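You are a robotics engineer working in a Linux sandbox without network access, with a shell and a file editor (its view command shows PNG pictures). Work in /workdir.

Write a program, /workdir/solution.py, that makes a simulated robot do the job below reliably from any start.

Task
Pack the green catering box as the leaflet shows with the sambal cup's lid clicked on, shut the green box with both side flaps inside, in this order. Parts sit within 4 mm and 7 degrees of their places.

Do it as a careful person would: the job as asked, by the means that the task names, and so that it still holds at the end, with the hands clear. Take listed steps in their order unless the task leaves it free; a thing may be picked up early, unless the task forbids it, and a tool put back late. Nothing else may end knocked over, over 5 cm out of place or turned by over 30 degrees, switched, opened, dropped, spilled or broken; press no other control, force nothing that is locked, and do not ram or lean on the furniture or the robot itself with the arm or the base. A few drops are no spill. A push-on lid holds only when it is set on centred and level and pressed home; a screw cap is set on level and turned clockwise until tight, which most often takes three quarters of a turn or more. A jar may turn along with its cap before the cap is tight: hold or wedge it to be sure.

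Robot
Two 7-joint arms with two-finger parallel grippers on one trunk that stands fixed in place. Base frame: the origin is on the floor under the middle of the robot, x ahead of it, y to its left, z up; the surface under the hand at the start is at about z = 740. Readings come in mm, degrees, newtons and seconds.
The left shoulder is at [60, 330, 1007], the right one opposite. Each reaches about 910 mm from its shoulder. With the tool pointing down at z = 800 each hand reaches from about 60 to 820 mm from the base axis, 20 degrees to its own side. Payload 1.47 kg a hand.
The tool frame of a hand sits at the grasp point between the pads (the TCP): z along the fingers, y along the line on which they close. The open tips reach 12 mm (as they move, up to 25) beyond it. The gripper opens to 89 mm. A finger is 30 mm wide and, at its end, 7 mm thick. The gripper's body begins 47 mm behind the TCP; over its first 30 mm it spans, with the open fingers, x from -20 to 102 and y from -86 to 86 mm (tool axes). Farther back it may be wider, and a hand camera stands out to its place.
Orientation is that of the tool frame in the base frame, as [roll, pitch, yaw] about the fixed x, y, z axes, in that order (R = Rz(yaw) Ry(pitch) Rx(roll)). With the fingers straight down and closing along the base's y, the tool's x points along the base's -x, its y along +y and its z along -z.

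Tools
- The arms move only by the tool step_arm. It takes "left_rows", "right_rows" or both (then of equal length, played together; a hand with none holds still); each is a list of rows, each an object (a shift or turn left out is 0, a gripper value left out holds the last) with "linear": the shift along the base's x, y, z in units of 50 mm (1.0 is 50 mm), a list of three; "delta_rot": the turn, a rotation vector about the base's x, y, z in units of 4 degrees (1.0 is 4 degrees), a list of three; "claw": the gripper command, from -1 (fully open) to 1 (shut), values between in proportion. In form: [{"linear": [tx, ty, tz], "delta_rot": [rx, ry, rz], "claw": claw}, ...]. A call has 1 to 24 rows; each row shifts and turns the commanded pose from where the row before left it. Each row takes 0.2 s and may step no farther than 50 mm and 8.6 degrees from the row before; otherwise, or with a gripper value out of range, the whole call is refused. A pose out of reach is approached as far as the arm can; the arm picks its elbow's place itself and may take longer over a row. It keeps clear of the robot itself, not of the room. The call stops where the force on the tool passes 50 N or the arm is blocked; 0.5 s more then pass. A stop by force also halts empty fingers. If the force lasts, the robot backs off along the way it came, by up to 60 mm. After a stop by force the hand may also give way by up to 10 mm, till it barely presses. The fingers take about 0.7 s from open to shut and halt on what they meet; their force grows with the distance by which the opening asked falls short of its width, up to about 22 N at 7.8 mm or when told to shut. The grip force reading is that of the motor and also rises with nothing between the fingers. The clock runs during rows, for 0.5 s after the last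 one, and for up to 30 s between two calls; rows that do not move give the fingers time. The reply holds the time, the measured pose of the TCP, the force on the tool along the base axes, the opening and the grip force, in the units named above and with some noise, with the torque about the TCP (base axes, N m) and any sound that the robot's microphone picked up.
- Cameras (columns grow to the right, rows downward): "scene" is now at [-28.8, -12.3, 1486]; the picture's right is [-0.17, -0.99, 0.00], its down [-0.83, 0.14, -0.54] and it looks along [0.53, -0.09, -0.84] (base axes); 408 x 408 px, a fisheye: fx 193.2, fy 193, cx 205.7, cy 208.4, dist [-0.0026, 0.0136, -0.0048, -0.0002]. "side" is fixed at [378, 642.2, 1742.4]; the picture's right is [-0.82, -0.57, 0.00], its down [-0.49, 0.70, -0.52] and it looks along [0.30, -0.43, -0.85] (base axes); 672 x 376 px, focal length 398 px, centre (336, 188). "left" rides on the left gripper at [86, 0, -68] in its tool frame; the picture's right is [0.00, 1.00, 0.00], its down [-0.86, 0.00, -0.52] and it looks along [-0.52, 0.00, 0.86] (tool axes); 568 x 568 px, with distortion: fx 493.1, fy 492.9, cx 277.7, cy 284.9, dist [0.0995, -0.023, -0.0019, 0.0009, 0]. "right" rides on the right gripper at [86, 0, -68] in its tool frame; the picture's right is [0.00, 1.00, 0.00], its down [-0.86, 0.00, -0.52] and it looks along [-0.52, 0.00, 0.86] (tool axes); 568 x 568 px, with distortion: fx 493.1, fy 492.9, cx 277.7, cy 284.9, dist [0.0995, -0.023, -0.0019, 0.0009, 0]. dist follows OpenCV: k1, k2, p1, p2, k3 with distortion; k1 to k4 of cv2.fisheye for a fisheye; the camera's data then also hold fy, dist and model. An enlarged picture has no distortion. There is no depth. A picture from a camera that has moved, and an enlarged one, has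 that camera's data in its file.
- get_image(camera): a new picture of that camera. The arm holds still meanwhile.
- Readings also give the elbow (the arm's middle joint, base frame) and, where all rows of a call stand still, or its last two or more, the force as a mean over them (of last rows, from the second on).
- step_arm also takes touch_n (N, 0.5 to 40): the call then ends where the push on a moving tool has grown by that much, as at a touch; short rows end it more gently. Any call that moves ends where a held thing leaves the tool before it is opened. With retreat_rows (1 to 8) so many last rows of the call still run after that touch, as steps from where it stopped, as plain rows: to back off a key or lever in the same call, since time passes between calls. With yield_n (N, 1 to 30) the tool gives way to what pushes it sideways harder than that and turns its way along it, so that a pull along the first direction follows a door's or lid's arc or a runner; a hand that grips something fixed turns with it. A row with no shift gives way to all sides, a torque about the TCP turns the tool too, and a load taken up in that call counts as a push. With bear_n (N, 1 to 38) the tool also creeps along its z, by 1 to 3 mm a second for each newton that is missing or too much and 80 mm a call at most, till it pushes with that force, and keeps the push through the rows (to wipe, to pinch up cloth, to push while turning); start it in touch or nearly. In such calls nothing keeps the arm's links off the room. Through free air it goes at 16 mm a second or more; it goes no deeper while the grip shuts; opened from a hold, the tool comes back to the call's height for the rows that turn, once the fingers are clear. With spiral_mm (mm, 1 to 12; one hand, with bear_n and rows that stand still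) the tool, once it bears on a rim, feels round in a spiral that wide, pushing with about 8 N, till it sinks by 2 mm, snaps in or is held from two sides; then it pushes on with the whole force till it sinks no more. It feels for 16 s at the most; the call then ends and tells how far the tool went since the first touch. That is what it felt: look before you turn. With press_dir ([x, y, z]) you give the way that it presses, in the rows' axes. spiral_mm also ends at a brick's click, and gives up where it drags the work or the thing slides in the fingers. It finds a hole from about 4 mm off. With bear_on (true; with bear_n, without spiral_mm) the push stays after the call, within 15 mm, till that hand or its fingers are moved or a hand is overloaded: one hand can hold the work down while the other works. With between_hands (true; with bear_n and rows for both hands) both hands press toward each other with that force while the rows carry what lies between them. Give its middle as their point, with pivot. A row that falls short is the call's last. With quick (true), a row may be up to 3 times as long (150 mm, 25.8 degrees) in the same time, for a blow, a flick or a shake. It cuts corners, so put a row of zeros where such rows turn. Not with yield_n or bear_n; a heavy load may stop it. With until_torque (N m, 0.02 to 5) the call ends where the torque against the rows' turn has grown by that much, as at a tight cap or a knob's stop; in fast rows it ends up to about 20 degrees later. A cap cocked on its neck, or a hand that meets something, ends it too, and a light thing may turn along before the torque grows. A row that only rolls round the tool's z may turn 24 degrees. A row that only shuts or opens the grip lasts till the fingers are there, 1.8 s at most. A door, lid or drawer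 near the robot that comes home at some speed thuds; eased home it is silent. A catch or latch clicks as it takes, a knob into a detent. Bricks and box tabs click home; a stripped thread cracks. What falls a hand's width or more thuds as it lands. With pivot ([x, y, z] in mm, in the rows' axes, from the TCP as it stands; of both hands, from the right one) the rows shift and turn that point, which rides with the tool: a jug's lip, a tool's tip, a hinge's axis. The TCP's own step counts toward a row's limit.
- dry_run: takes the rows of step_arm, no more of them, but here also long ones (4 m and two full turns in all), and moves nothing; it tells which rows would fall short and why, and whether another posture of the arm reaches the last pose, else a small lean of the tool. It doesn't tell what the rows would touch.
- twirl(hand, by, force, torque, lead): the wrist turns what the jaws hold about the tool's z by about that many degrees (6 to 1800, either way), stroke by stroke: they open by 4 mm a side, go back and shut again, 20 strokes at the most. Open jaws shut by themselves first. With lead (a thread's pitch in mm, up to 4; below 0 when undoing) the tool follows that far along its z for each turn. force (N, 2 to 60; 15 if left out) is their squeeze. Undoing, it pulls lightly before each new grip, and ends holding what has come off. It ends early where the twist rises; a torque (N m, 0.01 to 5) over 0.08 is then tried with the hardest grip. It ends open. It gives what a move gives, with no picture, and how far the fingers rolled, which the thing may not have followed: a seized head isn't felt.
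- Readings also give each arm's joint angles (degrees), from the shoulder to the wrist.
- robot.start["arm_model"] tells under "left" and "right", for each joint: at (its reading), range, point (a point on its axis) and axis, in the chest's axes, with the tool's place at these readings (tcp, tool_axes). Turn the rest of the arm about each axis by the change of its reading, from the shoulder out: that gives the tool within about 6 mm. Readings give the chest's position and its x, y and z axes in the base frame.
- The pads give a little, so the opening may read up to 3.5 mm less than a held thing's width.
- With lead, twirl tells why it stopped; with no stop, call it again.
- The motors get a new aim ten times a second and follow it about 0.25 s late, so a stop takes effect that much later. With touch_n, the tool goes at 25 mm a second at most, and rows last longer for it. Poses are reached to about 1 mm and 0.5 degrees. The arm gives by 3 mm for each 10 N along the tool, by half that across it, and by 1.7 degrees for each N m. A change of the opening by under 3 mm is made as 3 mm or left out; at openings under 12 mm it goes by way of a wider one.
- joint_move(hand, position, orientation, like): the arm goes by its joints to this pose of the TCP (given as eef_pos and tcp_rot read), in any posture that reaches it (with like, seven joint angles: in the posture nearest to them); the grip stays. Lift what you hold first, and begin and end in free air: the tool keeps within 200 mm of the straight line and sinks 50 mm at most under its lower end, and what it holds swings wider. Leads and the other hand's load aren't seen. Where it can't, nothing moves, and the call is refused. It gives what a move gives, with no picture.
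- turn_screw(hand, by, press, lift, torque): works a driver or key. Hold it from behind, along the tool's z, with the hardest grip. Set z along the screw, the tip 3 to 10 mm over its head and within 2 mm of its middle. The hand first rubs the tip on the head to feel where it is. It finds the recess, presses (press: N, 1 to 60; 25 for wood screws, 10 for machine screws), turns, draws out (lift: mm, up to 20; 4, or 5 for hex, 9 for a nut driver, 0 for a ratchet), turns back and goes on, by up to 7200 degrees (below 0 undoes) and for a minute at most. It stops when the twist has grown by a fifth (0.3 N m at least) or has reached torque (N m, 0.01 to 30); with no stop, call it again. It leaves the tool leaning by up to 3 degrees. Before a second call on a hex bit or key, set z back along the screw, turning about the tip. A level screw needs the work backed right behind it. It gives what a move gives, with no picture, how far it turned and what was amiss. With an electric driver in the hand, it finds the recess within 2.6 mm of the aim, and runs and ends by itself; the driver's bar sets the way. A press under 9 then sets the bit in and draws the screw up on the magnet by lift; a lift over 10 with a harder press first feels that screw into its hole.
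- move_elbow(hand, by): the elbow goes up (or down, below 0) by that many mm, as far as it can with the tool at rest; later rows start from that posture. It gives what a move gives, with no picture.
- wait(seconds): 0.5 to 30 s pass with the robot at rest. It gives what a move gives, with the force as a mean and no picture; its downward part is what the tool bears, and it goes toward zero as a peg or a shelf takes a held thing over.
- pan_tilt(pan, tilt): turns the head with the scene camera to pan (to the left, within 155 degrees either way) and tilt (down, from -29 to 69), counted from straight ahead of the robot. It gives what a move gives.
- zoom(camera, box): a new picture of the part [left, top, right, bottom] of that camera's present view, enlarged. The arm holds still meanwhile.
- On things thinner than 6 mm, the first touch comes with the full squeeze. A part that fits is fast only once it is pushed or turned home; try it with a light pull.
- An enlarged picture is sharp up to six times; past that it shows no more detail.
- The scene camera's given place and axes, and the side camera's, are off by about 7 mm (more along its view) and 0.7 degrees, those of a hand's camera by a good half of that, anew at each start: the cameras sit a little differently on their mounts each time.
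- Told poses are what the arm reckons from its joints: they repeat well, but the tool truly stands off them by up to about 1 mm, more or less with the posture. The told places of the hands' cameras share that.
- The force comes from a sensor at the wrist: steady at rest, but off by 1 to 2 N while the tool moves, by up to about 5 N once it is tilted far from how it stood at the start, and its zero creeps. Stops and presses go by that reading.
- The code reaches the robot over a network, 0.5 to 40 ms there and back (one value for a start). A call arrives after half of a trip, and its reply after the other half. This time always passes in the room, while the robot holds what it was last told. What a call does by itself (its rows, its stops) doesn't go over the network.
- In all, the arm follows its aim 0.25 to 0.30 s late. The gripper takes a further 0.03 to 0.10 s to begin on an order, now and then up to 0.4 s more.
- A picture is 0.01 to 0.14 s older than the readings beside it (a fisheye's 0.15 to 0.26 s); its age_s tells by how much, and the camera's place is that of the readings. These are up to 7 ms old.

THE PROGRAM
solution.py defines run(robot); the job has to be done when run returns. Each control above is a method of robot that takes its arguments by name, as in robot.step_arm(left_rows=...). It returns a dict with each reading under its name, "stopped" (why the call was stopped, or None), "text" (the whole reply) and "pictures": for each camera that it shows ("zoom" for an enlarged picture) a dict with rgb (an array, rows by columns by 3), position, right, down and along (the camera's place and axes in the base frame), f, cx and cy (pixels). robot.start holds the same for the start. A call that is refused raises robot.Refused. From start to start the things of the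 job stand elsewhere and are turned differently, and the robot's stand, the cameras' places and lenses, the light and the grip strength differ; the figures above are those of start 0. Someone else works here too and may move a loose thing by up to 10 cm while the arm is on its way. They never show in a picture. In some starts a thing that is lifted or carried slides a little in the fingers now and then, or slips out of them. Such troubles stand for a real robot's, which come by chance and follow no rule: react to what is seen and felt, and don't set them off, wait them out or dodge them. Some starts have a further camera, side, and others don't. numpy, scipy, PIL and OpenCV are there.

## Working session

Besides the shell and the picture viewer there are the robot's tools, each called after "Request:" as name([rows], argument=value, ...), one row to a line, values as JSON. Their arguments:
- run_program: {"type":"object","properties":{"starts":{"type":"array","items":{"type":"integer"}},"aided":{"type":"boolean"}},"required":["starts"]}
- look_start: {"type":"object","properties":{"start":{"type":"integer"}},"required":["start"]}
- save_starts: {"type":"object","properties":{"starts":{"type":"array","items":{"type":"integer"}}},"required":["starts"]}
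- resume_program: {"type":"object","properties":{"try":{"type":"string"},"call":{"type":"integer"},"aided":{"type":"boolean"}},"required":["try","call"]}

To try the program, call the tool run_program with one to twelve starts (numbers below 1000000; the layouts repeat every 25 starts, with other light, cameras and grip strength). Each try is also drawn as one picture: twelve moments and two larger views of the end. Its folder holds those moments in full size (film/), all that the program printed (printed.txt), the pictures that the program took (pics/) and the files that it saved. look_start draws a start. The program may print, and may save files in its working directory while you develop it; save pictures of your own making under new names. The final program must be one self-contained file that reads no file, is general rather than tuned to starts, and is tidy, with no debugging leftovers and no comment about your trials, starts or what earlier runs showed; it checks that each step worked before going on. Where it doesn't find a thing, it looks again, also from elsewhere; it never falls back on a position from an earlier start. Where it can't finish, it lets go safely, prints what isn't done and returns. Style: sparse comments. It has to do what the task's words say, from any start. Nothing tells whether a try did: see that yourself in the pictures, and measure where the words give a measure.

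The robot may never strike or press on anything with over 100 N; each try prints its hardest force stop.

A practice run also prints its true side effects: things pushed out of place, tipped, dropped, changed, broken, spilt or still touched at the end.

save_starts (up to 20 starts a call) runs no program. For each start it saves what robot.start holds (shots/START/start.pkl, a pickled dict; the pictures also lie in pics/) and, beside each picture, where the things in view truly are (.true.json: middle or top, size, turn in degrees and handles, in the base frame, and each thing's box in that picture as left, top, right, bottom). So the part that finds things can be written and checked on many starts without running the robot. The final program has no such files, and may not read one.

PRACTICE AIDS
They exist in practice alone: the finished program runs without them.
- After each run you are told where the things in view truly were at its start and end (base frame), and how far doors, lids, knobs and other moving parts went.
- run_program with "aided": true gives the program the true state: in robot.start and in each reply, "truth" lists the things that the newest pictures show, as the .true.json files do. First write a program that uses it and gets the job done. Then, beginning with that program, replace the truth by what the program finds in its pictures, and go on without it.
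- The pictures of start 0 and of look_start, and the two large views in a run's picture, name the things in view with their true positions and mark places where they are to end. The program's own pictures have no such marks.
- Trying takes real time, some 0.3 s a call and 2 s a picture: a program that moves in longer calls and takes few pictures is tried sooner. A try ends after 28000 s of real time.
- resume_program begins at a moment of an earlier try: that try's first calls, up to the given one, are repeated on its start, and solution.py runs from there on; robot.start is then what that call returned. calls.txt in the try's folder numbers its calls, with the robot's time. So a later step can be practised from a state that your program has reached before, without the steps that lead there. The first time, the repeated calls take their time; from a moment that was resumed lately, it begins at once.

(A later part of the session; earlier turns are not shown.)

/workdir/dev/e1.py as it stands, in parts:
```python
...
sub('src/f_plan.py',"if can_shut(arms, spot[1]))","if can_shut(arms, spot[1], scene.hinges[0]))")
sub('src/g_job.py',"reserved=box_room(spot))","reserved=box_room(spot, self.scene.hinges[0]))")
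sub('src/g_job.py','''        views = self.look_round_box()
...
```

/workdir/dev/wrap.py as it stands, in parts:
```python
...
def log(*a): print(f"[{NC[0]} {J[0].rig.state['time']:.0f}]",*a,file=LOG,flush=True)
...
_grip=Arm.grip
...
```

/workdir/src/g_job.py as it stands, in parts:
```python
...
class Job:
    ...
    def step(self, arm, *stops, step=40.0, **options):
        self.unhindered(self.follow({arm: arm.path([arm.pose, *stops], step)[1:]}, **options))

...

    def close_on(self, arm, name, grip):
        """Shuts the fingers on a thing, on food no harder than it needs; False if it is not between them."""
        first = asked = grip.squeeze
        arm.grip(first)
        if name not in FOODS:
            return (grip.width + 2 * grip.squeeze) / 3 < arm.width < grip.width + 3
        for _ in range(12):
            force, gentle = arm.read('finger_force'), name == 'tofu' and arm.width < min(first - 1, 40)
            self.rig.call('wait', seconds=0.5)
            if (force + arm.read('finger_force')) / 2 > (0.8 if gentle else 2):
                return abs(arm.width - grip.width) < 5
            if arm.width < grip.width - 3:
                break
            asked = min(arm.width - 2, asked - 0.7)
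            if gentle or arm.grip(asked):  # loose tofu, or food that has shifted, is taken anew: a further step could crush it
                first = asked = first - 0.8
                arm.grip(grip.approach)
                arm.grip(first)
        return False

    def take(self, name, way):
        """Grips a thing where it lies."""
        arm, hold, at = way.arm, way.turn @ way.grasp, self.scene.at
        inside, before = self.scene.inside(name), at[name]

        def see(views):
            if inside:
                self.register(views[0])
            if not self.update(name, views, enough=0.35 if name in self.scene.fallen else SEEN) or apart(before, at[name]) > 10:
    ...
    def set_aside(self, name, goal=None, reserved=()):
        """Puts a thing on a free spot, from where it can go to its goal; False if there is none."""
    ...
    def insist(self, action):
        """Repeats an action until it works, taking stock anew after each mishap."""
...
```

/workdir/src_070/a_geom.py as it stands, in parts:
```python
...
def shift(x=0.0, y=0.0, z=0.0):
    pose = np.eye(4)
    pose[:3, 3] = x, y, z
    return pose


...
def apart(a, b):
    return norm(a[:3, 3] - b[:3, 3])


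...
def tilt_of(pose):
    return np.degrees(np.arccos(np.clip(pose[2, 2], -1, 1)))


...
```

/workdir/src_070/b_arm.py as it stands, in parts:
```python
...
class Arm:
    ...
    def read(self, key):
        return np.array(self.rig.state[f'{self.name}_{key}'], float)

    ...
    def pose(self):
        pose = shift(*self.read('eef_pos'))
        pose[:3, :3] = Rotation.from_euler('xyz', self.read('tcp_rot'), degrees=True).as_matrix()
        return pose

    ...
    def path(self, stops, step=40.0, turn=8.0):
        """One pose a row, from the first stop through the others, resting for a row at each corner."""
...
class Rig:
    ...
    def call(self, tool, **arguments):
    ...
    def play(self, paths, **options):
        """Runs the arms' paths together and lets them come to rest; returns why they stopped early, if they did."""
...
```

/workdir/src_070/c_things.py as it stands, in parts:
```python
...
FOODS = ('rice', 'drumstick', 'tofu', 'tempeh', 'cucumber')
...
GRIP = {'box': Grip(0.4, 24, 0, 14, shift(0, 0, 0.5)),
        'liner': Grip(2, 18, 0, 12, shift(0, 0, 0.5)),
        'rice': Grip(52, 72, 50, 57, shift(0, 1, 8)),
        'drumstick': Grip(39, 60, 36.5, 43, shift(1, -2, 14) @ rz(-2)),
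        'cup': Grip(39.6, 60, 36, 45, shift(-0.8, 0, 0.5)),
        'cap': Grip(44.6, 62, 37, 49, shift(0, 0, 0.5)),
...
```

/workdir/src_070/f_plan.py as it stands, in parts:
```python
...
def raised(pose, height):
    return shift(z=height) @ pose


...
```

```bash
cd /workdir && cp solution_070.py solution.py; for d in runs/075_*; do echo "== $d"; grep "CYC\|END\|Error" $d/log.txt | cut -d' ' -f4-; done
```

```text
== runs/075_start122
26.0/0.4 22.8/0.0 z19:0.4N,22.8/0.0 z16:0.3N,22.8/0.0 z13:0.2N,22.8/0.1 z11:2.7N,23.2/1.1 z0:3.6N,23.7/1.3 23.7/2.4 up 23.7/1.1 rose 21.0 tilt 1
25.6/0.0 22.4/0.1 z19:0.0N,22.4/0.0 z16:-0.1N,22.4/0.0 z13:0.2N,22.4/0.1 z11:2.1N,23.2/1.1 z6:0.2N,23.2/1.6! 23.2/1.4 up 23.2/1.6 rose 15.0 tilt 1
26.0/0.1 22.0/0.1 z9:0.6N,22.8/1.9! 22.8/1.2 up 22.8/1.1 rose 11.0 tilt 0
25.6/0.0 21.6/0.0 z10:-0.2N,22.8/1.9! 22.4/1.4 up 21.6/0.1 rose 0.0 tilt 0
25.6/0.1 22.8/0.0 z10:1.7N,23.2/1.6! 23.2/0.7 up 22.8/0.0 rose 0.0 tilt 0
25.6/0.1 22.8/0.1 z5:0.4N,23.2/1.6! 23.2/1.5 up 23.2/1.0 rose 15.0 tilt 0
26.5/0.0 22.4/0.1 z9:0.5N,23.2/2.0! 22.8/0.8 up 22.4/0.1 rose 0.0 tilt 0
KeyError()
== runs/075_start160
26.0/0.9 22.8/0.1 z19:-0.2N,22.8/0.0 z16:0.1N,22.8/0.2 z14:0.0N,22.8/0.0 z11:2.4N,23.1/1.7 z0:2.7N,23.7/2.6 23.7/1.6 up 23.7/1.0 rose 21.0 tilt 0
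25.6/0.0 22.4/0.0 z19:0.1N,22.4/0.1 z16:-0.1N,22.4/0.0 z13:0.3N,22.8/0.4 z12:2.5N,23.1/1.0 z-1:2.5N,23.1/1.8 23.7/1.9 up 23.7/1.8 rose 21.0 tilt 0
25.6/0.1 22.4/0.0 z9:-0.2N,23.1/3.7! 22.4/1.7 up 22.4/2.0 rose 10.0 tilt 0
25.6/0.5 21.6/0.0 z12:-0.1N,22.4/2.9! 22.4/1.5 up 22.4/1.8 rose 8.0 tilt 1
26.4/0.0 23.1/0.1 z1:2.2N,24.1/1.3 23.7/1.5 up 23.7/1.2 rose 21.0 tilt 0
25.6/0.7 22.4/0.0 z8:-0.2N,23.1/1.4! 23.1/1.3 up 23.1/1.5 rose 15.0 tilt 1
26.0/0.0 22.0/0.1 z10:-0.7N,22.8/1.9! 22.8/1.4 up 22.8/1.5 rose 12.0 tilt 1
26.0/0.3 22.0/0.0 z11:0.5N,22.4/1.8! 22.4/1.6 up 22.4/1.6 rose 10.0 tilt 1
KeyError()
== runs/075_start60
25.9/0.5 22.7/0.0 z19:0.3N,22.7/0.1 z16:-0.4N,22.7/0.1 z13:0.5N,23.2/0.4 z12:2.3N,23.2/1.4 z-1:2.6N,23.5/2.0 23.5/1.3 up 23.5/1.4 rose 21.0 tilt 1
25.7/0.4 22.7/0.0 z19:-0.2N,22.7/0.2 z16:0.1N,22.7/0.1 z13:0.4N,22.7/0.2 z11:2.3N,23.2/1.4 z6:-0.1N,23.2/1.3! 23.2/1.7 up 23.2/1.3 rose 14.0 tilt 1
25.9/0.2 21.9/0.0 z10:-0.1N,22.7/2.1! 22.7/1.7 up 22.7/1.4 rose 12.0 tilt 0
25.7/0.0 21.6/0.0 z9:0.4N,22.7/2.4! 22.4/1.4 up 22.4/1.8 rose 10.0 tilt 0
25.7/0.7 22.7/0.0 z4:3.8N,23.5/2.9 23.2/1.2 up 23.2/1.6 rose 18.0 tilt 0
25.7/0.3 22.4/0.1 z10:-0.8N,23.2/1.8! 23.2/1.5 up 23.2/1.3 rose 12.0 tilt 1
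25.9/0.1 21.9/0.0 z10:0.3N,22.7/1.4! 22.7/1.2 up 22.7/1.6 rose 10.0 tilt 0
25.7/0.3 21.6/0.1 z11:0.7N,22.7/2.1! 22.4/1.5 up 22.4/0.8 rose 10.0 tilt 1
KeyError()
== runs/075_start64
26.0/0.1 22.8/0.1 z20:0.3N,22.8/0.0 z15:0.1N,22.8/0.1 z13:0.2N,22.8/0.0 z10:1.6N,23.2/0.7 z0:2.5N,23.7/1.7 23.7/1.3 up 23.7/1.5 rose 20.0 tilt 0
25.6/0.7 22.4/0.0 z19:0.0N,22.4/0.0 z16:0.0N,22.4/0.1 z13:0.1N,22.4/0.0 z11:2.3N,23.2/1.2 z-0:2.2N,23.2/1.5 23.7/2.1 up 23.2/1.6 rose 20.0 tilt 0
26.5/0.0 22.4/0.0 z6:0.1N,22.8/1.5! 22.8/1.0 up 22.8/2.2 rose 15.0 tilt 1
26.0/0.1 22.0/0.1 z4:3.9N,22.8/2.6 22.8/2.1 up 22.8/2.3 rose 18.0 tilt 0
25.6/0.2 22.8/0.0 z2:2.1N,23.2/1.3 23.7/1.4 up 23.2/1.6 rose 20.0 tilt 0
26.5/0.1 23.2/0.0 z1:2.2N,23.9/1.7 23.2/0.9 up 23.7/1.5 rose 20.0 tilt 1
25.6/0.1 22.4/0.0 z2:2.7N,23.7/1.8 23.2/2.4 up 23.2/1.7 rose 19.0 tilt 3
26.0/0.1 22.0/0.0 z7:-0.3N,22.4/1.1! 22.8/1.5 up 22.8/1.7 rose 14.0 tilt 1
KeyError()
```

```bash
cd /workdir && python3 - <<'E'
exec(open('dev/ed.py').read())
s=open('src/g_job.py').read()
a=s.index('    def close_on('); b=s.index('    def take(')
s=s[:a]+'''    def firmness(self, arm):
        force = arm.read('finger_force')
        self.rig.call('wait', seconds=0.5)
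        return (force + arm.read('finger_force')) / 2

    def slide_onto(self, arm, grip):
        """Centres the tofu, then slides the fingers down its sides, set a little narrower: in shutting they could crush it."""
        goal, width = arm.pose, grip.width - 0.2
        for _ in range(5):
            arm.grip(grip.squeeze)
            arm.grip(grip.release + 2)
            self.step(arm, raised(goal, 20))
            arm.grip(width)
            self.follow({arm: arm.path([arm.pose, goal], 4)[1:]}, touch_n=6)
            stuck = apart(arm.pose, goal) > 4
            if not stuck and self.firmness(arm) > 0.8:
                return True
            width += 0.4 if stuck else -0.5
            arm.grip(grip.approach)
            self.step(arm, goal, step=10, touch_n=5)
        return False

    def close_on(self, arm, name, grip):
        """Shuts the fingers on a thing, on food no harder than it needs; False if it is not between them."""
        if grip is GRIP['tofu'] and self.slide_onto(arm, grip):
            return True
        first = asked = grip.squeeze
        arm.grip(first)
        if name not in FOODS:
            return (grip.width + 2 * grip.squeeze) / 3 < arm.width < grip.width + 3
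        for _ in range(12):
            gentle = name == 'tofu' and arm.width < min(first - 1, 40)
            if self.firmness(arm) > (0.8 if gentle else 2):
                return abs(arm.width - grip.width) < 5
            if arm.width < grip.width - 3:
                break
            asked = min(arm.width - 2, asked - 0.7)
            if gentle or arm.grip(asked):  # loose tofu, or food that has shifted, is taken anew rather than squeezed harder
                first = asked = first - 0.8 * gentle
                arm.grip(grip.approach)
                arm.grip(first)
        return False

'''+s[b:]
open('src/g_job.py','w').write(s)
E
grep -n "Way(" src/f_plan.py; cat > dev/x17.py <<'E'
# ---- dev only: the real close_on, repeated, with a lift test
WALL[0]=600
real=Job.close_on
OUT=[]
def grip(self,w):
    r=_grip(self,w)
    if w<25 or r: OUT.append(f"{w:.1f}>{self.width:.1f}"+('!' if r else ''))
    return r
Arm.grip=grip
_follow=Job.follow
def follow(self,paths,**k):
    r=_follow(self,paths,**k)
    if k.get('touch_n')==6:
        a=list(paths)[0]; OUT.append(f"z{a.pose[2,3]-paths[a][-1][2,3]:.0f}{'!' if r else ''},{a.force[2]:.1f}N,{a.width}/{a.read('finger_force')}")
    return r
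Job.follow=follow
def close_on(job,arm,name,g):
    home=arm.pose; c00=np.array(TR['tofu']['centre'],float); log('CYC lean',180-tilt_of(home))
    for i in range(8):
        job.rig.call('get_image',camera=arm.name); c0=np.array(TR['tofu']['centre'],float)
        at=shift(*(c0-c00)*(1,1,0))@home@shift(0,1.0*(-1)**i*(i>0),0); job.step(arm,at); OUT.clear(); ok=real(job,arm,name,g); out=list(OUT); low=arm.pose
        up=raised(low,20); job.rig.play({arm:arm.path([arm.pose,up],20)}); job.rig.play({arm:arm.path([arm.pose,up@shift(0,12,0),up],28)})
        job.rig.call('get_image',camera=arm.name); t=TR['tofu']; rose=t['centre'][2]-c0[2]
        if rose<10: arm.grip(44)
        job.rig.play({arm:arm.path([arm.pose,raised(low,0.7)],10)},touch_n=3)
        log('CYC',*out,'' if ok else 'FAIL','rose',round(rose),t['tilt']); arm.grip(44)
    job.step(arm,raised(home,90))
    raise KeyError
def _run(robot):
    job=Job(robot); job.insist(job.survey)
    Job.close_on=close_on
    try: job.insist(lambda: job.set_aside('tofu'))
    except (KeyError,Trouble) as e: log('END',repr(e))
    TR.clear()
E
./dev.sh dev/x17.py
```

```text
(no output)
```

Request:
run_program(starts=[122,131,114,140,163], aided=true)

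```text
start 122: the program ran to its end; ended at 145 s after 125 calls; force stops 0; side effects: none; picture: runs/076_start122/film.png
truly, at the start (base frame, mm): green catering box middle [551.0, -87.0, 769.0], turned 23.0 degrees; divided liner middle [512.0, 119.0, 753.0], turned -20.0 degrees; paper rice parcel middle [722.0, 272.0, 764.0], turned -85.0 degrees; baby cucumber middle [742.0, -296.0, 756.0], turned 14.0 degrees; fried drumstick middle [732.0, 163.0, 760.0], turned -77.0 degrees; sambal cup middle [434.0, -311.0, 755.0], turned -46.0 degrees; fried tofu middle [769.0, -355.0, 758.0], turned -71.0 degrees; fried tempeh middle [795.0, -412.0, 760.0], turned -62.0 degrees; sambal cup lid middle [599.0, -251.0, 745.0], turned -68.0 degrees; box lid middle [518.0, -7.0, 865.0], turned to -8.1 degrees (shut 97.0, open 0.0); lid side flap middle [405.0, -57.0, 856.0], turned to -0.0 degrees (shut 101.0, open 0.0); lid side flap middle [632.0, 38.0, 856.0], turned to -0.0 degrees (shut 101.0, open 0.0); shallow steel dish middle [728.0, 207.0, 746.0], turned -85.0 degrees
truly, at the end (base frame, mm): green catering box middle [551.0, -87.0, 769.0], turned 23.0 degrees; divided liner middle [512.0, 119.0, 753.0], turned -20.0 degrees; paper rice parcel middle [722.0, 272.0, 764.0], turned -85.0 degrees; baby cucumber middle [742.0, -296.0, 756.0], turned 14.0 degrees; fried drumstick middle [732.0, 163.0, 760.0], turned -77.0 degrees; sambal cup middle [434.0, -311.0, 755.0], turned -46.0 degrees; fried tofu middle [768.0, -349.0, 758.0], turned -69.0 degrees; fried tempeh middle [795.0, -412.0, 760.0], turned -62.0 degrees; sambal cup lid middle [599.0, -251.0, 745.0], turned -68.0 degrees; shallow steel dish middle [769.0, -355.0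, 746.0], turned -66.0 degrees; sweet soy bottle middle [921.0, -500.0, 829.0], turned -90.0 degrees; lid side flap middle [632.0, 38.0, 856.0], turned to -0.0 degrees (shut 101.0, open 0.0); box lid middle [518.0, -7.0, 865.0], turned to -8.1 degrees (shut 97.0, open 0.0)
truly, parts that move: box lid turns from 97 (shut) to 0 (open) degrees: -8.1 at the start, -8.1 to -8.1 on the way, -8.1 at the end; lid side flap turns from 101 (shut) to 0 (open) degrees: -0 at the start, -0 to -0 on the way, -0 at the end; lid side flap turns from 101 (shut) to 0 (open) degrees: -0 at the start, -0 to -0 on the way, -0 at the end; lid side flap turns from 101 (shut) to 0 (open) degrees: -0 at the start, -0 to -0 on the way, -0 at the end
t=145 cpu=17

start 131: the program ran to its end; ended at 145 s after 126 calls; force stops 0; side effects: none; picture: runs/076_start131/film.png
truly, at the start (base frame, mm): green catering box middle [519.0, -57.0, 769.0], turned 148.0 degrees; divided liner middle [445.0, 223.0, 753.0], turned 88.0 degrees; paper rice parcel middle [723.0, 285.0, 764.0], turned -113.0 degrees; baby cucumber middle [673.0, -334.0, 756.0], turned -16.0 degrees; fried drumstick middle [681.0, 184.0, 760.0], turned -105.0 degrees; sambal cup middle [523.0, -250.0, 755.0], turned -126.0 degrees; fried tofu middle [666.0, -398.0, 758.0], turned -101.0 degrees; fried tempeh middle [660.0, -461.0, 760.0], turned -92.0 degrees; sambal cup lid middle [710.0, -141.0, 745.0], turned 2.0 degrees; lid side flap middle [578.0, -194.0, 856.0], turned to -0.0 degrees (shut 101.0, open 0.0); box lid middle [473.0, -130.0, 865.0], turned to -8.1 degrees (shut 97.0, open 0.0); lid side flap middle [370.0, -63.0, 856.0], turned to -0.0 degrees (shut 101.0, open 0.0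); shallow steel dish middle [666.0, -398.0, 746.0], turned -96.0 degrees; shallow steel dish middle [698.0, 225.0, 746.0], turned -113.0 degrees
truly, at the end (base frame, mm): green catering box middle [519.0, -57.0, 769.0], turned 148.0 degrees; divided liner middle [445.0, 223.0, 753.0], turned 88.0 degrees; paper rice parcel middle [723.0, 285.0, 764.0], turned -113.0 degrees; baby cucumber middle [673.0, -334.0, 756.0], turned -16.0 degrees; fried drumstick middle [681.0, 184.0, 760.0], turned -105.0 degrees; sambal cup middle [523.0, -250.0, 755.0], turned -126.0 degrees; fried tofu middle [666.0, -399.0, 758.0], turned -99.0 degrees; fried tempeh middle [660.0, -461.0, 760.0], turned -92.0 degrees; sambal cup lid middle [710.0, -141.0, 745.0], turned 2.0 degrees; shallow steel dish middle [666.0, -398.0, 746.0], turned -96.0 degrees; lid side flap middle [578.0, -194.0, 856.0], turned to -0.0 degrees (shut 101.0, open 0.0); sweet soy bottle middle [921.0, -500.0, 829.0], turned -90.0 degrees; box lid middle [473.0, -130.0, 865.0], turned to -8.1 degrees (shut 97.0, open 0.0); lid side flap middle [370.0, -63.0, 856.0], turned to -0.0 degrees (shut 101.0, open 0.0)
truly, parts that move: lid side flap turns from 101 (shut) to 0 (open) degrees: -0 at the start, -0 to -0 on the way, -0 at the end; box lid turns from 97 (shut) to 0 (open) degrees: -8.1 at the start, -8.1 to -8.1 on the way, -8.1 at the end; lid side flap turns from 101 (shut) to 0 (open) degrees: -0 at the start, -0 to -0 on the way, -0 at the end; lid side flap turns from 101 (shut) to 0 (open) degrees: -0 at the start, -0 to -0 on the way, -0 at the end
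t=145 cpu=16

start 114: the program ran to its end; ended at 167 s after 147 calls; force stops 0; side effects: none; picture: runs/076_start114/film.png
truly, at the start (base frame, mm): green catering box middle [585.0, -90.0, 769.0], turned 122.0 degrees; divided liner middle [439.0, 261.0, 753.0], turned -87.0 degrees; paper rice parcel middle [707.0, 258.0, 764.0], turned -92.0 degrees; baby cucumber middle [870.0, -221.0, 756.0], turned -42.0 degrees; fried drumstick middle [703.0, 148.0, 760.0], turned -84.0 degrees; sambal cup middle [606.0, -360.0, 755.0], turned 69.0 degrees; fried tofu middle [835.0, -276.0, 758.0], turned -127.0 degrees; fried tempeh middle [802.0, -330.0, 760.0], turned -118.0 degrees; sambal cup lid middle [431.0, -312.0, 745.0], turned 150.0 degrees; lid side flap middle [449.0, -30.0, 856.0], turned to -0.0 degrees (shut 101.0, open 0.0); box lid middle [512.0, -136.0, 865.0], turned to -8.1 degrees (shut 97.0, open 0.0); lid side flap middle [578.0, -239.0, 856.0], turned to -0.0 degrees (shut 101.0, open 0.0); shallow steel dish middle [705.0, 193.0, 746.0], turned -92.0 degrees
truly, at the end (base frame, mm): green catering box middle [585.0, -90.0, 769.0], turned 122.0 degrees; divided liner middle [439.0, 261.0, 753.0], turned -87.0 degrees; paper rice parcel middle [707.0, 258.0, 764.0], turned -92.0 degrees; baby cucumber middle [870.0, -221.0, 756.0], turned -42.0 degrees; fried drumstick middle [703.0, 148.0, 760.0], turned -84.0 degrees; sambal cup middle [606.0, -360.0, 755.0], turned 69.0 degrees; fried tofu middle [837.0, -269.0, 758.0], turned -126.0 degrees; fried tempeh middle [802.0, -330.0, 760.0], turned -118.0 degrees; sambal cup lid middle [431.0, -312.0, 745.0], turned 150.0 degrees; shallow steel dish middle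 [835.0, -276.0, 746.0], turned -122.0 degrees; lid side flap middle [578.0, -239.0, 856.0], turned to -0.0 degrees (shut 101.0, open 0.0); box lid middle [512.0, -136.0, 865.0], turned to -8.1 degrees (shut 97.0, open 0.0)
truly, parts that move: lid side flap turns from 101 (shut) to 0 (open) degrees: -0 at the start, -0 to -0 on the way, -0 at the end; box lid turns from 97 (shut) to 0 (open) degrees: -8.1 at the start, -8.1 to -8.1 on the way, -8.1 at the end; lid side flap turns from 101 (shut) to 0 (open) degrees: -0 at the start, -0 to -0 on the way, -0 at the end; lid side flap turns from 101 (shut) to 0 (open) degrees: -0 at the start, -0 to -0 on the way, -0 at the end
t=167 cpu=16

start 140: the program ran to its end; ended at 137 s after 116 calls; force stops 0; side effects: none; picture: runs/076_start140/film.png
truly, at the start (base frame, mm): green catering box middle [494.0, -37.0, 769.0], turned -119.0 degrees; divided liner middle [518.0, 256.0, 753.0], turned 32.0 degrees; paper rice parcel middle [730.0, 399.0, 764.0], turned -87.0 degrees; baby cucumber middle [820.0, -64.0, 756.0], turned 10.0 degrees; fried drumstick middle [736.0, 289.0, 760.0], turned -79.0 degrees; sambal cup middle [368.0, -259.0, 755.0], turned 60.0 degrees; fried tofu middle [843.0, -125.0, 758.0], turned -75.0 degrees; fried tempeh middle [865.0, -184.0, 760.0], turned -66.0 degrees; sambal cup lid middle [503.0, -385.0, 745.0], turned 175.0 degrees; lid side flap middle [509.0, -186.0, 856.0], turned to -0.0 degrees (shut 101.0, open 0.0); box lid middle [570.0, -79.0, 865.0], turned to -8.1 degrees (shut 97.0, open 0.0); lid side flap middle [627.0, 29.0, 856.0], turned to -0.0 degrees (shut 101.0, open 0.0)
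truly, at the end (base frame, mm): green catering box middle [494.0, -37.0, 769.0], turned -119.0 degrees; divided liner middle [518.0, 256.0, 753.0], turned 32.0 degrees; paper rice parcel middle [730.0, 399.0, 764.0], turned -87.0 degrees; baby cucumber middle [820.0, -64.0, 756.0], turned 10.0 degrees; fried drumstick middle [736.0, 289.0, 760.0], turned -79.0 degrees; sambal cup middle [368.0, -259.0, 755.0], turned 60.0 degrees; fried tofu middle [844.0, -128.0, 758.0], turned -74.0 degrees; fried tempeh middle [865.0, -184.0, 760.0], turned -66.0 degrees; sambal cup lid middle [503.0, -385.0, 745.0], turned 175.0 degrees; shallow steel dish middle [843.0, -125.0, 746.0], turned -70.0 degrees; lid side flap middle [627.0, 29.0, 856.0], turned to -0.0 degrees (shut 101.0, open 0.0); box lid middle [570.0, -79.0, 865.0], turned to -8.1 degrees (shut 97.0, open 0.0); sweet soy bottle middle [921.0, -400.0, 829.0], turned -90.0 degrees; lid side flap middle [509.0, -186.0, 856.0], turned to -0.0 degrees (shut 101.0, open 0.0)
truly, parts that move: lid side flap turns from 101 (shut) to 0 (open) degrees: -0 at the start, -0 to -0 on the way, -0 at the end; box lid turns from 97 (shut) to 0 (open) degrees: -8.1 at the start, -8.1 to -8.1 on the way, -8.1 at the end; lid side flap turns from 101 (shut) to 0 (open) degrees: -0 at the start, -0 to -0 on the way, -0 at the end; lid side flap turns from 101 (shut) to 0 (open) degrees: -0 at the start, -0 to -0 on the way, -0 at the end
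t=137 cpu=18

start 163: the program ran to its end; ended at 139 s after 124 calls; force stops 0; side effects: none; picture: runs/076_start163/film.png
truly, at the start (base frame, mm): green catering box middle [449.0, 11.0, 769.0], turned -10.0 degrees; divided liner middle [460.0, 241.0, 753.0], turned -102.0 degrees; paper rice parcel middle [690.0, 282.0, 764.0], turned -103.0 degrees; baby cucumber middle [608.0, -199.0, 756.0], turned 18.0 degrees; fried drumstick middle [666.0, 175.0, 760.0], turned -95.0 degrees; sambal cup middle [463.0, -155.0, 755.0], turned -16.0 degrees; fried tofu middle [638.0, -257.0, 758.0], turned -67.0 degrees; fried tempeh middle [667.0, -313.0, 760.0], turned -58.0 degrees; sambal cup lid middle [833.0, -93.0, 745.0], turned 7.0 degrees; box lid middle [463.0, 96.0, 865.0], turned to -8.1 degrees (shut 97.0, open 0.0); lid side flap middle [342.0, 115.0, 856.0], turned to -0.0 degrees (shut 101.0, open 0.0); lid side flap middle [584.0, 74.0, 856.0], turned to -0.0 degrees (shut 101.0, open 0.0); shallow steel dish middle [676.0, 219.0, 746.0], turned -103.0 degrees; shallow steel dish middle [638.0, -257.0, 746.0], turned -62.0 degrees
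truly, at the end (base frame, mm): green catering box middle [449.0, 11.0, 769.0], turned -10.0 degrees; divided liner middle [460.0, 241.0, 753.0], turned -102.0 degrees; paper rice parcel middle [690.0, 282.0, 764.0], turned -103.0 degrees; baby cucumber middle [608.0, -199.0, 756.0], turned 18.0 degrees; fried drumstick middle [666.0, 175.0, 760.0], turned -95.0 degrees; sambal cup middle [463.0, -155.0, 755.0], turned -16.0 degrees; fried tofu middle [639.0, -258.0, 758.0], turned -66.0 degrees; fried tempeh middle [667.0, -313.0, 760.0], turned -58.0 degrees; sambal cup lid middle [833.0, -93.0, 745.0], turned 7.0 degrees; shallow steel dish middle [638.0, -257.0, 746.0], turned -62.0 degrees; sweet soy bottle middle [921.0, -400.0, 829.0], turned -90.0 degrees; lid side flap middle [584.0, 74.0, 856.0], turned to -0.0 degrees (shut 101.0, open 0.0); box lid middle [463.0, 96.0, 865.0], turned to -8.1 degrees (shut 97.0, open 0.0); lid side flap middle [342.0, 115.0, 856.0], turned to -0.0 degrees (shut 101.0, open 0.0)
truly, parts that move: box lid turns from 97 (shut) to 0 (open) degrees: -8.1 at the start, -8.1 to -8.1 on the way, -8.1 at the end; lid side flap turns from 101 (shut) to 0 (open) degrees: -0 at the start, -0 to -0 on the way, -0 at the end; lid side flap turns from 101 (shut) to 0 (open) degrees: -0 at the start, -0 to -0 on the way, -0 at the end
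t=138 cpu=18
```

```bash
cd /workdir && cp solution_070.py solution.py; for d in runs/076_*; do echo "== $d"; grep "CYC\|Error" $d/log.txt | cut -d' ' -f4-; done
```

```text
== runs/076_start114
lean 25.70163188482718
23.6>23.2! 24.0>23.2 23.2>22.8 24.2>24.4 22.4>22.0  rose 20 0
24.0>23.6  rose 21 0
23.2>22.8  rose 20 0
23.6>23.2  rose 0 0
23.6>23.2 22.8>22.4  rose 21 0
23.2>22.8  rose 21 0
23.6>23.2  rose 0 0
23.6>22.8 22.8>22.4 24.2>24.4 22.4>22.0  rose 20 0
KeyError()
== runs/076_start122
lean 0.10000000000019327
24.0>23.7  rose 21 0
23.6>23.7! 23.6>23.2  rose 20 1
24.0>23.7  rose 21 0
23.6>22.8  rose 21 0
23.6>23.2  rose 20 0
24.0>23.7  rose 20 0
23.2>22.8  rose 20 0
23.6>23.2 23.2>22.4  rose 21 0
KeyError()
== runs/076_start131
lean 0.2999999999981071
23.9>23.8  rose 21 0
23.6>23.8! 23.2>22.7  rose 21 0
23.6>23.0  rose 21 0
23.9>23.8  rose 20 0
23.6>22.7  rose 21 0
23.6>23.0  rose 20 0
23.9>23.8 23.2>22.7  rose 20 0
23.6>23.0  rose 20 0
KeyError()
== runs/076_start140
lean 25.800180518714143
24.4>23.6  rose 20 0
23.7>23.1  rose 20 0
24.0>23.6  rose 21 0
23.7>23.1  rose 20 0
24.4>24.0  rose 20 0
23.7>23.6  rose 20 0
23.7>23.1  rose 21 0
24.0>23.6  rose 20 0
KeyError()
== runs/076_start163
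lean 0.3162276215233817
23.9>23.6  rose 21 0
23.6>23.2  rose 20 0
24.5>26.5 23.8>23.6  rose 20 0
23.6>23.2  rose 20 0
24.5>26.5 23.8>23.6  rose 0 0
24.5>26.5 23.8>23.6  rose 20 0
23.6>23.2  rose 20 0
23.6>23.2  rose 20 0
KeyError()
```

```bash
cd /workdir && grep -n "Way\|Transfer\|grip" src/f_plan.py | head -40
```

```text
97:Transfer = collections.namedtuple('Transfer', 'cost arm turn grasp grip out')
101:    """Ways to take a thing to goal in one go, the best first.
104:    grip, (poses, dislike) = GRIP[name], grasps(name)
105:    picks, places = scene.at[name] @ alike(name)[:, None] @ poses, goal @ grip.drop @ poses
107:    opening = grip.release + 3 if scene.inside(name) else grip.approach
117:            gap = room_for_hand(places[k], grip.release, there + other)
129:            found.append(Transfer(cost + 4 * max(8 - gap, 0), arm, alike(name)[t], poses[k], grip._replace(approach=opening), UP))
134:    """Whether a thing can be gripped in one of the usual ways."""
143:    body = hand_blocks(way.grip.width) + carried(inv(way.grasp), scene.shape(name))
180:    """Ways to grip a thing across any of its sides, however it lies: (dislike, the tool's pose, grip)."""
189:        grip = Grip(*np.minimum(np.array(GRIP[name][:4]) + wider, OPEN), np.eye(4))
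191:        if grip.width < 78 and abs(roll) < 40:
193:                tool = pinch(centre, bearing(across) - 90, lean, grip.width, depth, roll) @ shift(aside)
194:                yield abs(lean) / 3 + abs(aside) / 2 + abs(roll) + 2 * (min(height - 2, 10) - min(depth, 10)), tool, grip
203:def footing(name, grasp, grip, rest):
206:    hand = np.vstack([apply(pose, unit_block * half) for width in (grip.width, grip.release) for pose, half in hand_blocks(width)])
217:    """Ways to take up a thing that lies awkwardly, the best first, each with the pose for letting it go."""
219:    ways = [(dislike, tool, grip, *footing(name, inv(pose) @ tool, grip, rest)) for dislike, tool, grip in odd_grasps(name, pose)]
220:    ways = [(dislike + cost, tool, grip, release) for dislike, tool, grip, cost, release in ways if np.isfinite(cost)]
224:        for (cost, tool, grip, release), more in zip(ways, strain(arm, tools, obstacles) + shunned(scene, tools)):
225:            for out, opening in itertools.product((UP, -tool[:3, 2]), (grip.approach, grip.release + 4)) if np.isfinite(more) else ():
229:                    more += 3 * (8 - min(gap, 8)) + grip.approach - opening + 30 * (room_for_hand(tool, opening, scene.dishes, out) < 0)
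230:                    found.append((Transfer(cost + more, arm, np.eye(4), inv(pose) @ tool, grip._replace(approach=opening), out), release))
242:        if np.isfinite(costs[k]) and room_for_hand(poses[k] @ way.grasp, way.grip.approach, obstacles) > 1:
264:    obstacles, grip = scene.obstacles(name), GRIP[name]
267:        seconds = [Transfer(0, taker, np.eye(4), pinch((0, 0, 1.5), heading + turn, 0, grip.width), grip, UP) for turn in (0, 180)]
338:    box, grip, (poses, dislike) = scene.at['box'], GRIP['box']._replace(approach=14), grasps('box')
341:    dislike = dislike + [np.inf if room_for_hand(box @ pose, grip.approach, obstacles) < 1 else 0 for pose in poses]
348:            return Transfer(costs.min(), arms[best], np.eye(4), poses[k], grip, UP), spot
```

```bash
cd /workdir; grep -n "slide_onto\|firmness\|def close_on\|def take\|close_on(" src/*.py; sed -n '/def firmness/,/def take/p' src/g_job.py
```

```text
src/g_job.py:262:    def firmness(self, arm):
src/g_job.py:267:    def slide_onto(self, arm, grip):
src/g_job.py:277:            if not stuck and self.firmness(arm) > 0.8:
src/g_job.py:284:    def close_on(self, arm, name, grip):
src/g_job.py:286:        if grip is GRIP['tofu'] and self.slide_onto(arm, grip):
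src/g_job.py:294:            if self.firmness(arm) > (0.8 if gentle else 2):
src/g_job.py:305:    def take(self, name, way):
src/g_job.py:344:            if not self.close_on(arm, name, way.grip):
src/g_job.py:541:            if not self.close_on(taker, name, second.grip):
    def firmness(self, arm):
        force = arm.read('finger_force')
        self.rig.call('wait', seconds=0.5)
        return (force + arm.read('finger_force')) / 2

    def slide_onto(self, arm, grip):
        """Centres the tofu, then slides the fingers down its sides, set a little narrower: in shutting they could crush it."""
        goal, width = arm.pose, grip.width - 0.2
        for _ in range(5):
            arm.grip(grip.squeeze)
            arm.grip(grip.release + 2)
            self.step(arm, raised(goal, 20))
            arm.grip(width)
            self.follow({arm: arm.path([arm.pose, goal], 4)[1:]}, touch_n=6)
            stuck = apart(arm.pose, goal) > 4
            if not stuck and self.firmness(arm) > 0.8:
                return True
            width += 0.4 if stuck else -0.5
            arm.grip(grip.approach)
            self.step(arm, goal, step=10, touch_n=5)
        return False

    def close_on(self, arm, name, grip):
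        """Shuts the fingers on a thing, on food no harder than it needs; False if it is not between them."""
        if grip is GRIP['tofu'] and self.slide_onto(arm, grip):
            return True
        first = asked = grip.squeeze
        arm.grip(first)
        if name not in FOODS:
            return (grip.width + 2 * grip.squeeze) / 3 < arm.width < grip.width + 3
        for _ in range(12):
            gentle = name == 'tofu' and arm.width < min(first - 1, 40)
            if self.firmness(arm) > (0.8 if gentle else 2):
                return abs(arm.width - grip.width) < 5
            if arm.width < grip.width - 3:
                break
            asked = min(arm.width - 2, asked - 0.7)
            if gentle or arm.grip(asked):  # loose tofu, or food that has shifted, is taken anew rather than squeezed harder
                first = asked = first - 0.8 * gentle
                arm.grip(grip.approach)
                arm.grip(first)
        return False

    def take(self, name, way):
```

```bash
cd /workdir; cat dev/x17.py; cat dev.sh; cat mk.sh; cat dev/ed.py; wc -l src/*.py; diff -r src_070 src | head -150
```

```text
# ---- dev only: the real close_on, repeated, with a lift test
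WALL[0]=600
real=Job.close_on
OUT=[]
def grip(self,w):
    r=_grip(self,w)
    if w<25 or r: OUT.append(f"{w:.1f}>{self.width:.1f}"+('!' if r else ''))
    return r
Arm.grip=grip
_follow=Job.follow
def follow(self,paths,**k):
    r=_follow(self,paths,**k)
    if k.get('touch_n')==6:
        a=list(paths)[0]; OUT.append(f"z{a.pose[2,3]-paths[a][-1][2,3]:.0f}{'!' if r else ''},{a.force[2]:.1f}N,{a.width}/{a.read('finger_force')}")
    return r
Job.follow=follow
def close_on(job,arm,name,g):
    home=arm.pose; c00=np.array(TR['tofu']['centre'],float); log('CYC lean',180-tilt_of(home))
    for i in range(8):
        job.rig.call('get_image',camera=arm.name); c0=np.array(TR['tofu']['centre'],float)
        at=shift(*(c0-c00)*(1,1,0))@home@shift(0,1.0*(-1)**i*(i>0),0); job.step(arm,at); OUT.clear(); ok=real(job,arm,name,g); out=list(OUT); low=arm.pose
        up=raised(low,20); job.rig.play({arm:arm.path([arm.pose,up],20)}); job.rig.play({arm:arm.path([arm.pose,up@shift(0,12,0),up],28)})
        job.rig.call('get_image',camera=arm.name); t=TR['tofu']; rose=t['centre'][2]-c0[2]
        if rose<10: arm.grip(44)
        job.rig.play({arm:arm.path([arm.pose,raised(low,0.7)],10)},touch_n=3)
        log('CYC',*out,'' if ok else 'FAIL','rose',round(rose),t['tilt']); arm.grip(44)
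    job.step(arm,raised(home,90))
    raise KeyError
def _run(robot):
    job=Job(robot); job.insist(job.survey)
    Job.close_on=close_on
    try: job.insist(lambda: job.set_aside('tofu'))
    except (KeyError,Trouble) as e: log('END',repr(e))
    TR.clear()
#!/bin/bash
cd /workdir; cat src/*.py dev/wrap.py "$@" > solution.py; python3 -m py_compile solution.py
#!/bin/bash
cd /workdir; cat "$@" > solution.py; python3 -m py_compile solution.py
def sub(path,old,new):
    path='/workdir/'+path; s=open(path).read(); assert s.count(old)==1,(path,old,s.count(old)); open(path,'w').write(s.replace(old,new))
def between(path,a,b,new):
    path='/workdir/'+path; s=open(path).read(); i=s.index(a); j=s.index(b,i) if b else len(s); open(path,'w').write(s[:i]+new+s[j:])
   181 src/a_geom.py
   165 src/b_arm.py
   202 src/c_things.py
   252 src/d_sight.py
   242 src/e_eyes.py
   370 src/f_plan.py
   821 src/g_job.py
  2233 total
diff -r src_070/g_job.py src/g_job.py
261a262,283
>     def firmness(self, arm):
>         force = arm.read('finger_force')
>         self.rig.call('wait', seconds=0.5)
>         return (force + arm.read('finger_force')) / 2
> 
>     def slide_onto(self, arm, grip):
>         """Centres the tofu, then slides the fingers down its sides, set a little narrower: in shutting they could crush it."""
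>         goal, width = arm.pose, grip.width - 0.2
>         for _ in range(5):
>             arm.grip(grip.squeeze)
>             arm.grip(grip.release + 2)
>             self.step(arm, raised(goal, 20))
>             arm.grip(width)
>             self.follow({arm: arm.path([arm.pose, goal], 4)[1:]}, touch_n=6)
>             stuck = apart(arm.pose, goal) > 4
>             if not stuck and self.firmness(arm) > 0.8:
>                 return True
>             width += 0.4 if stuck else -0.5
>             arm.grip(grip.approach)
>             self.step(arm, goal, step=10, touch_n=5)
>         return False
> 
264c286,289
<         arm.grip(grip.squeeze)
---
>         if grip is GRIP['tofu'] and self.slide_onto(arm, grip):
>             return True
>         first = asked = grip.squeeze
>         arm.grip(first)
267,270c292,294
<         for _ in range(8):
<             force, gentle = arm.read('finger_force'), name == 'tofu' and arm.width < min(grip.squeeze - 1, 40)
<             self.rig.call('wait', seconds=0.5)
<             if (force + arm.read('finger_force')) / 2 > (0.8 if gentle else 2):
---
>         for _ in range(12):
>             gentle = name == 'tofu' and arm.width < min(first - 1, 40)
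>             if self.firmness(arm) > (0.8 if gentle else 2):
274c298,300
<             if arm.grip(arm.width - 2):  # food that has shifted between the pads is taken anew, not squeezed harder
---
>             asked = min(arm.width - 2, asked - 0.7)
>             if gentle or arm.grip(asked):  # loose tofu, or food that has shifted, is taken anew rather than squeezed harder
>                 first = asked = first - 0.8 * gentle
276c302
<                 arm.grip(grip.squeeze)
---
>                 arm.grip(first)
```

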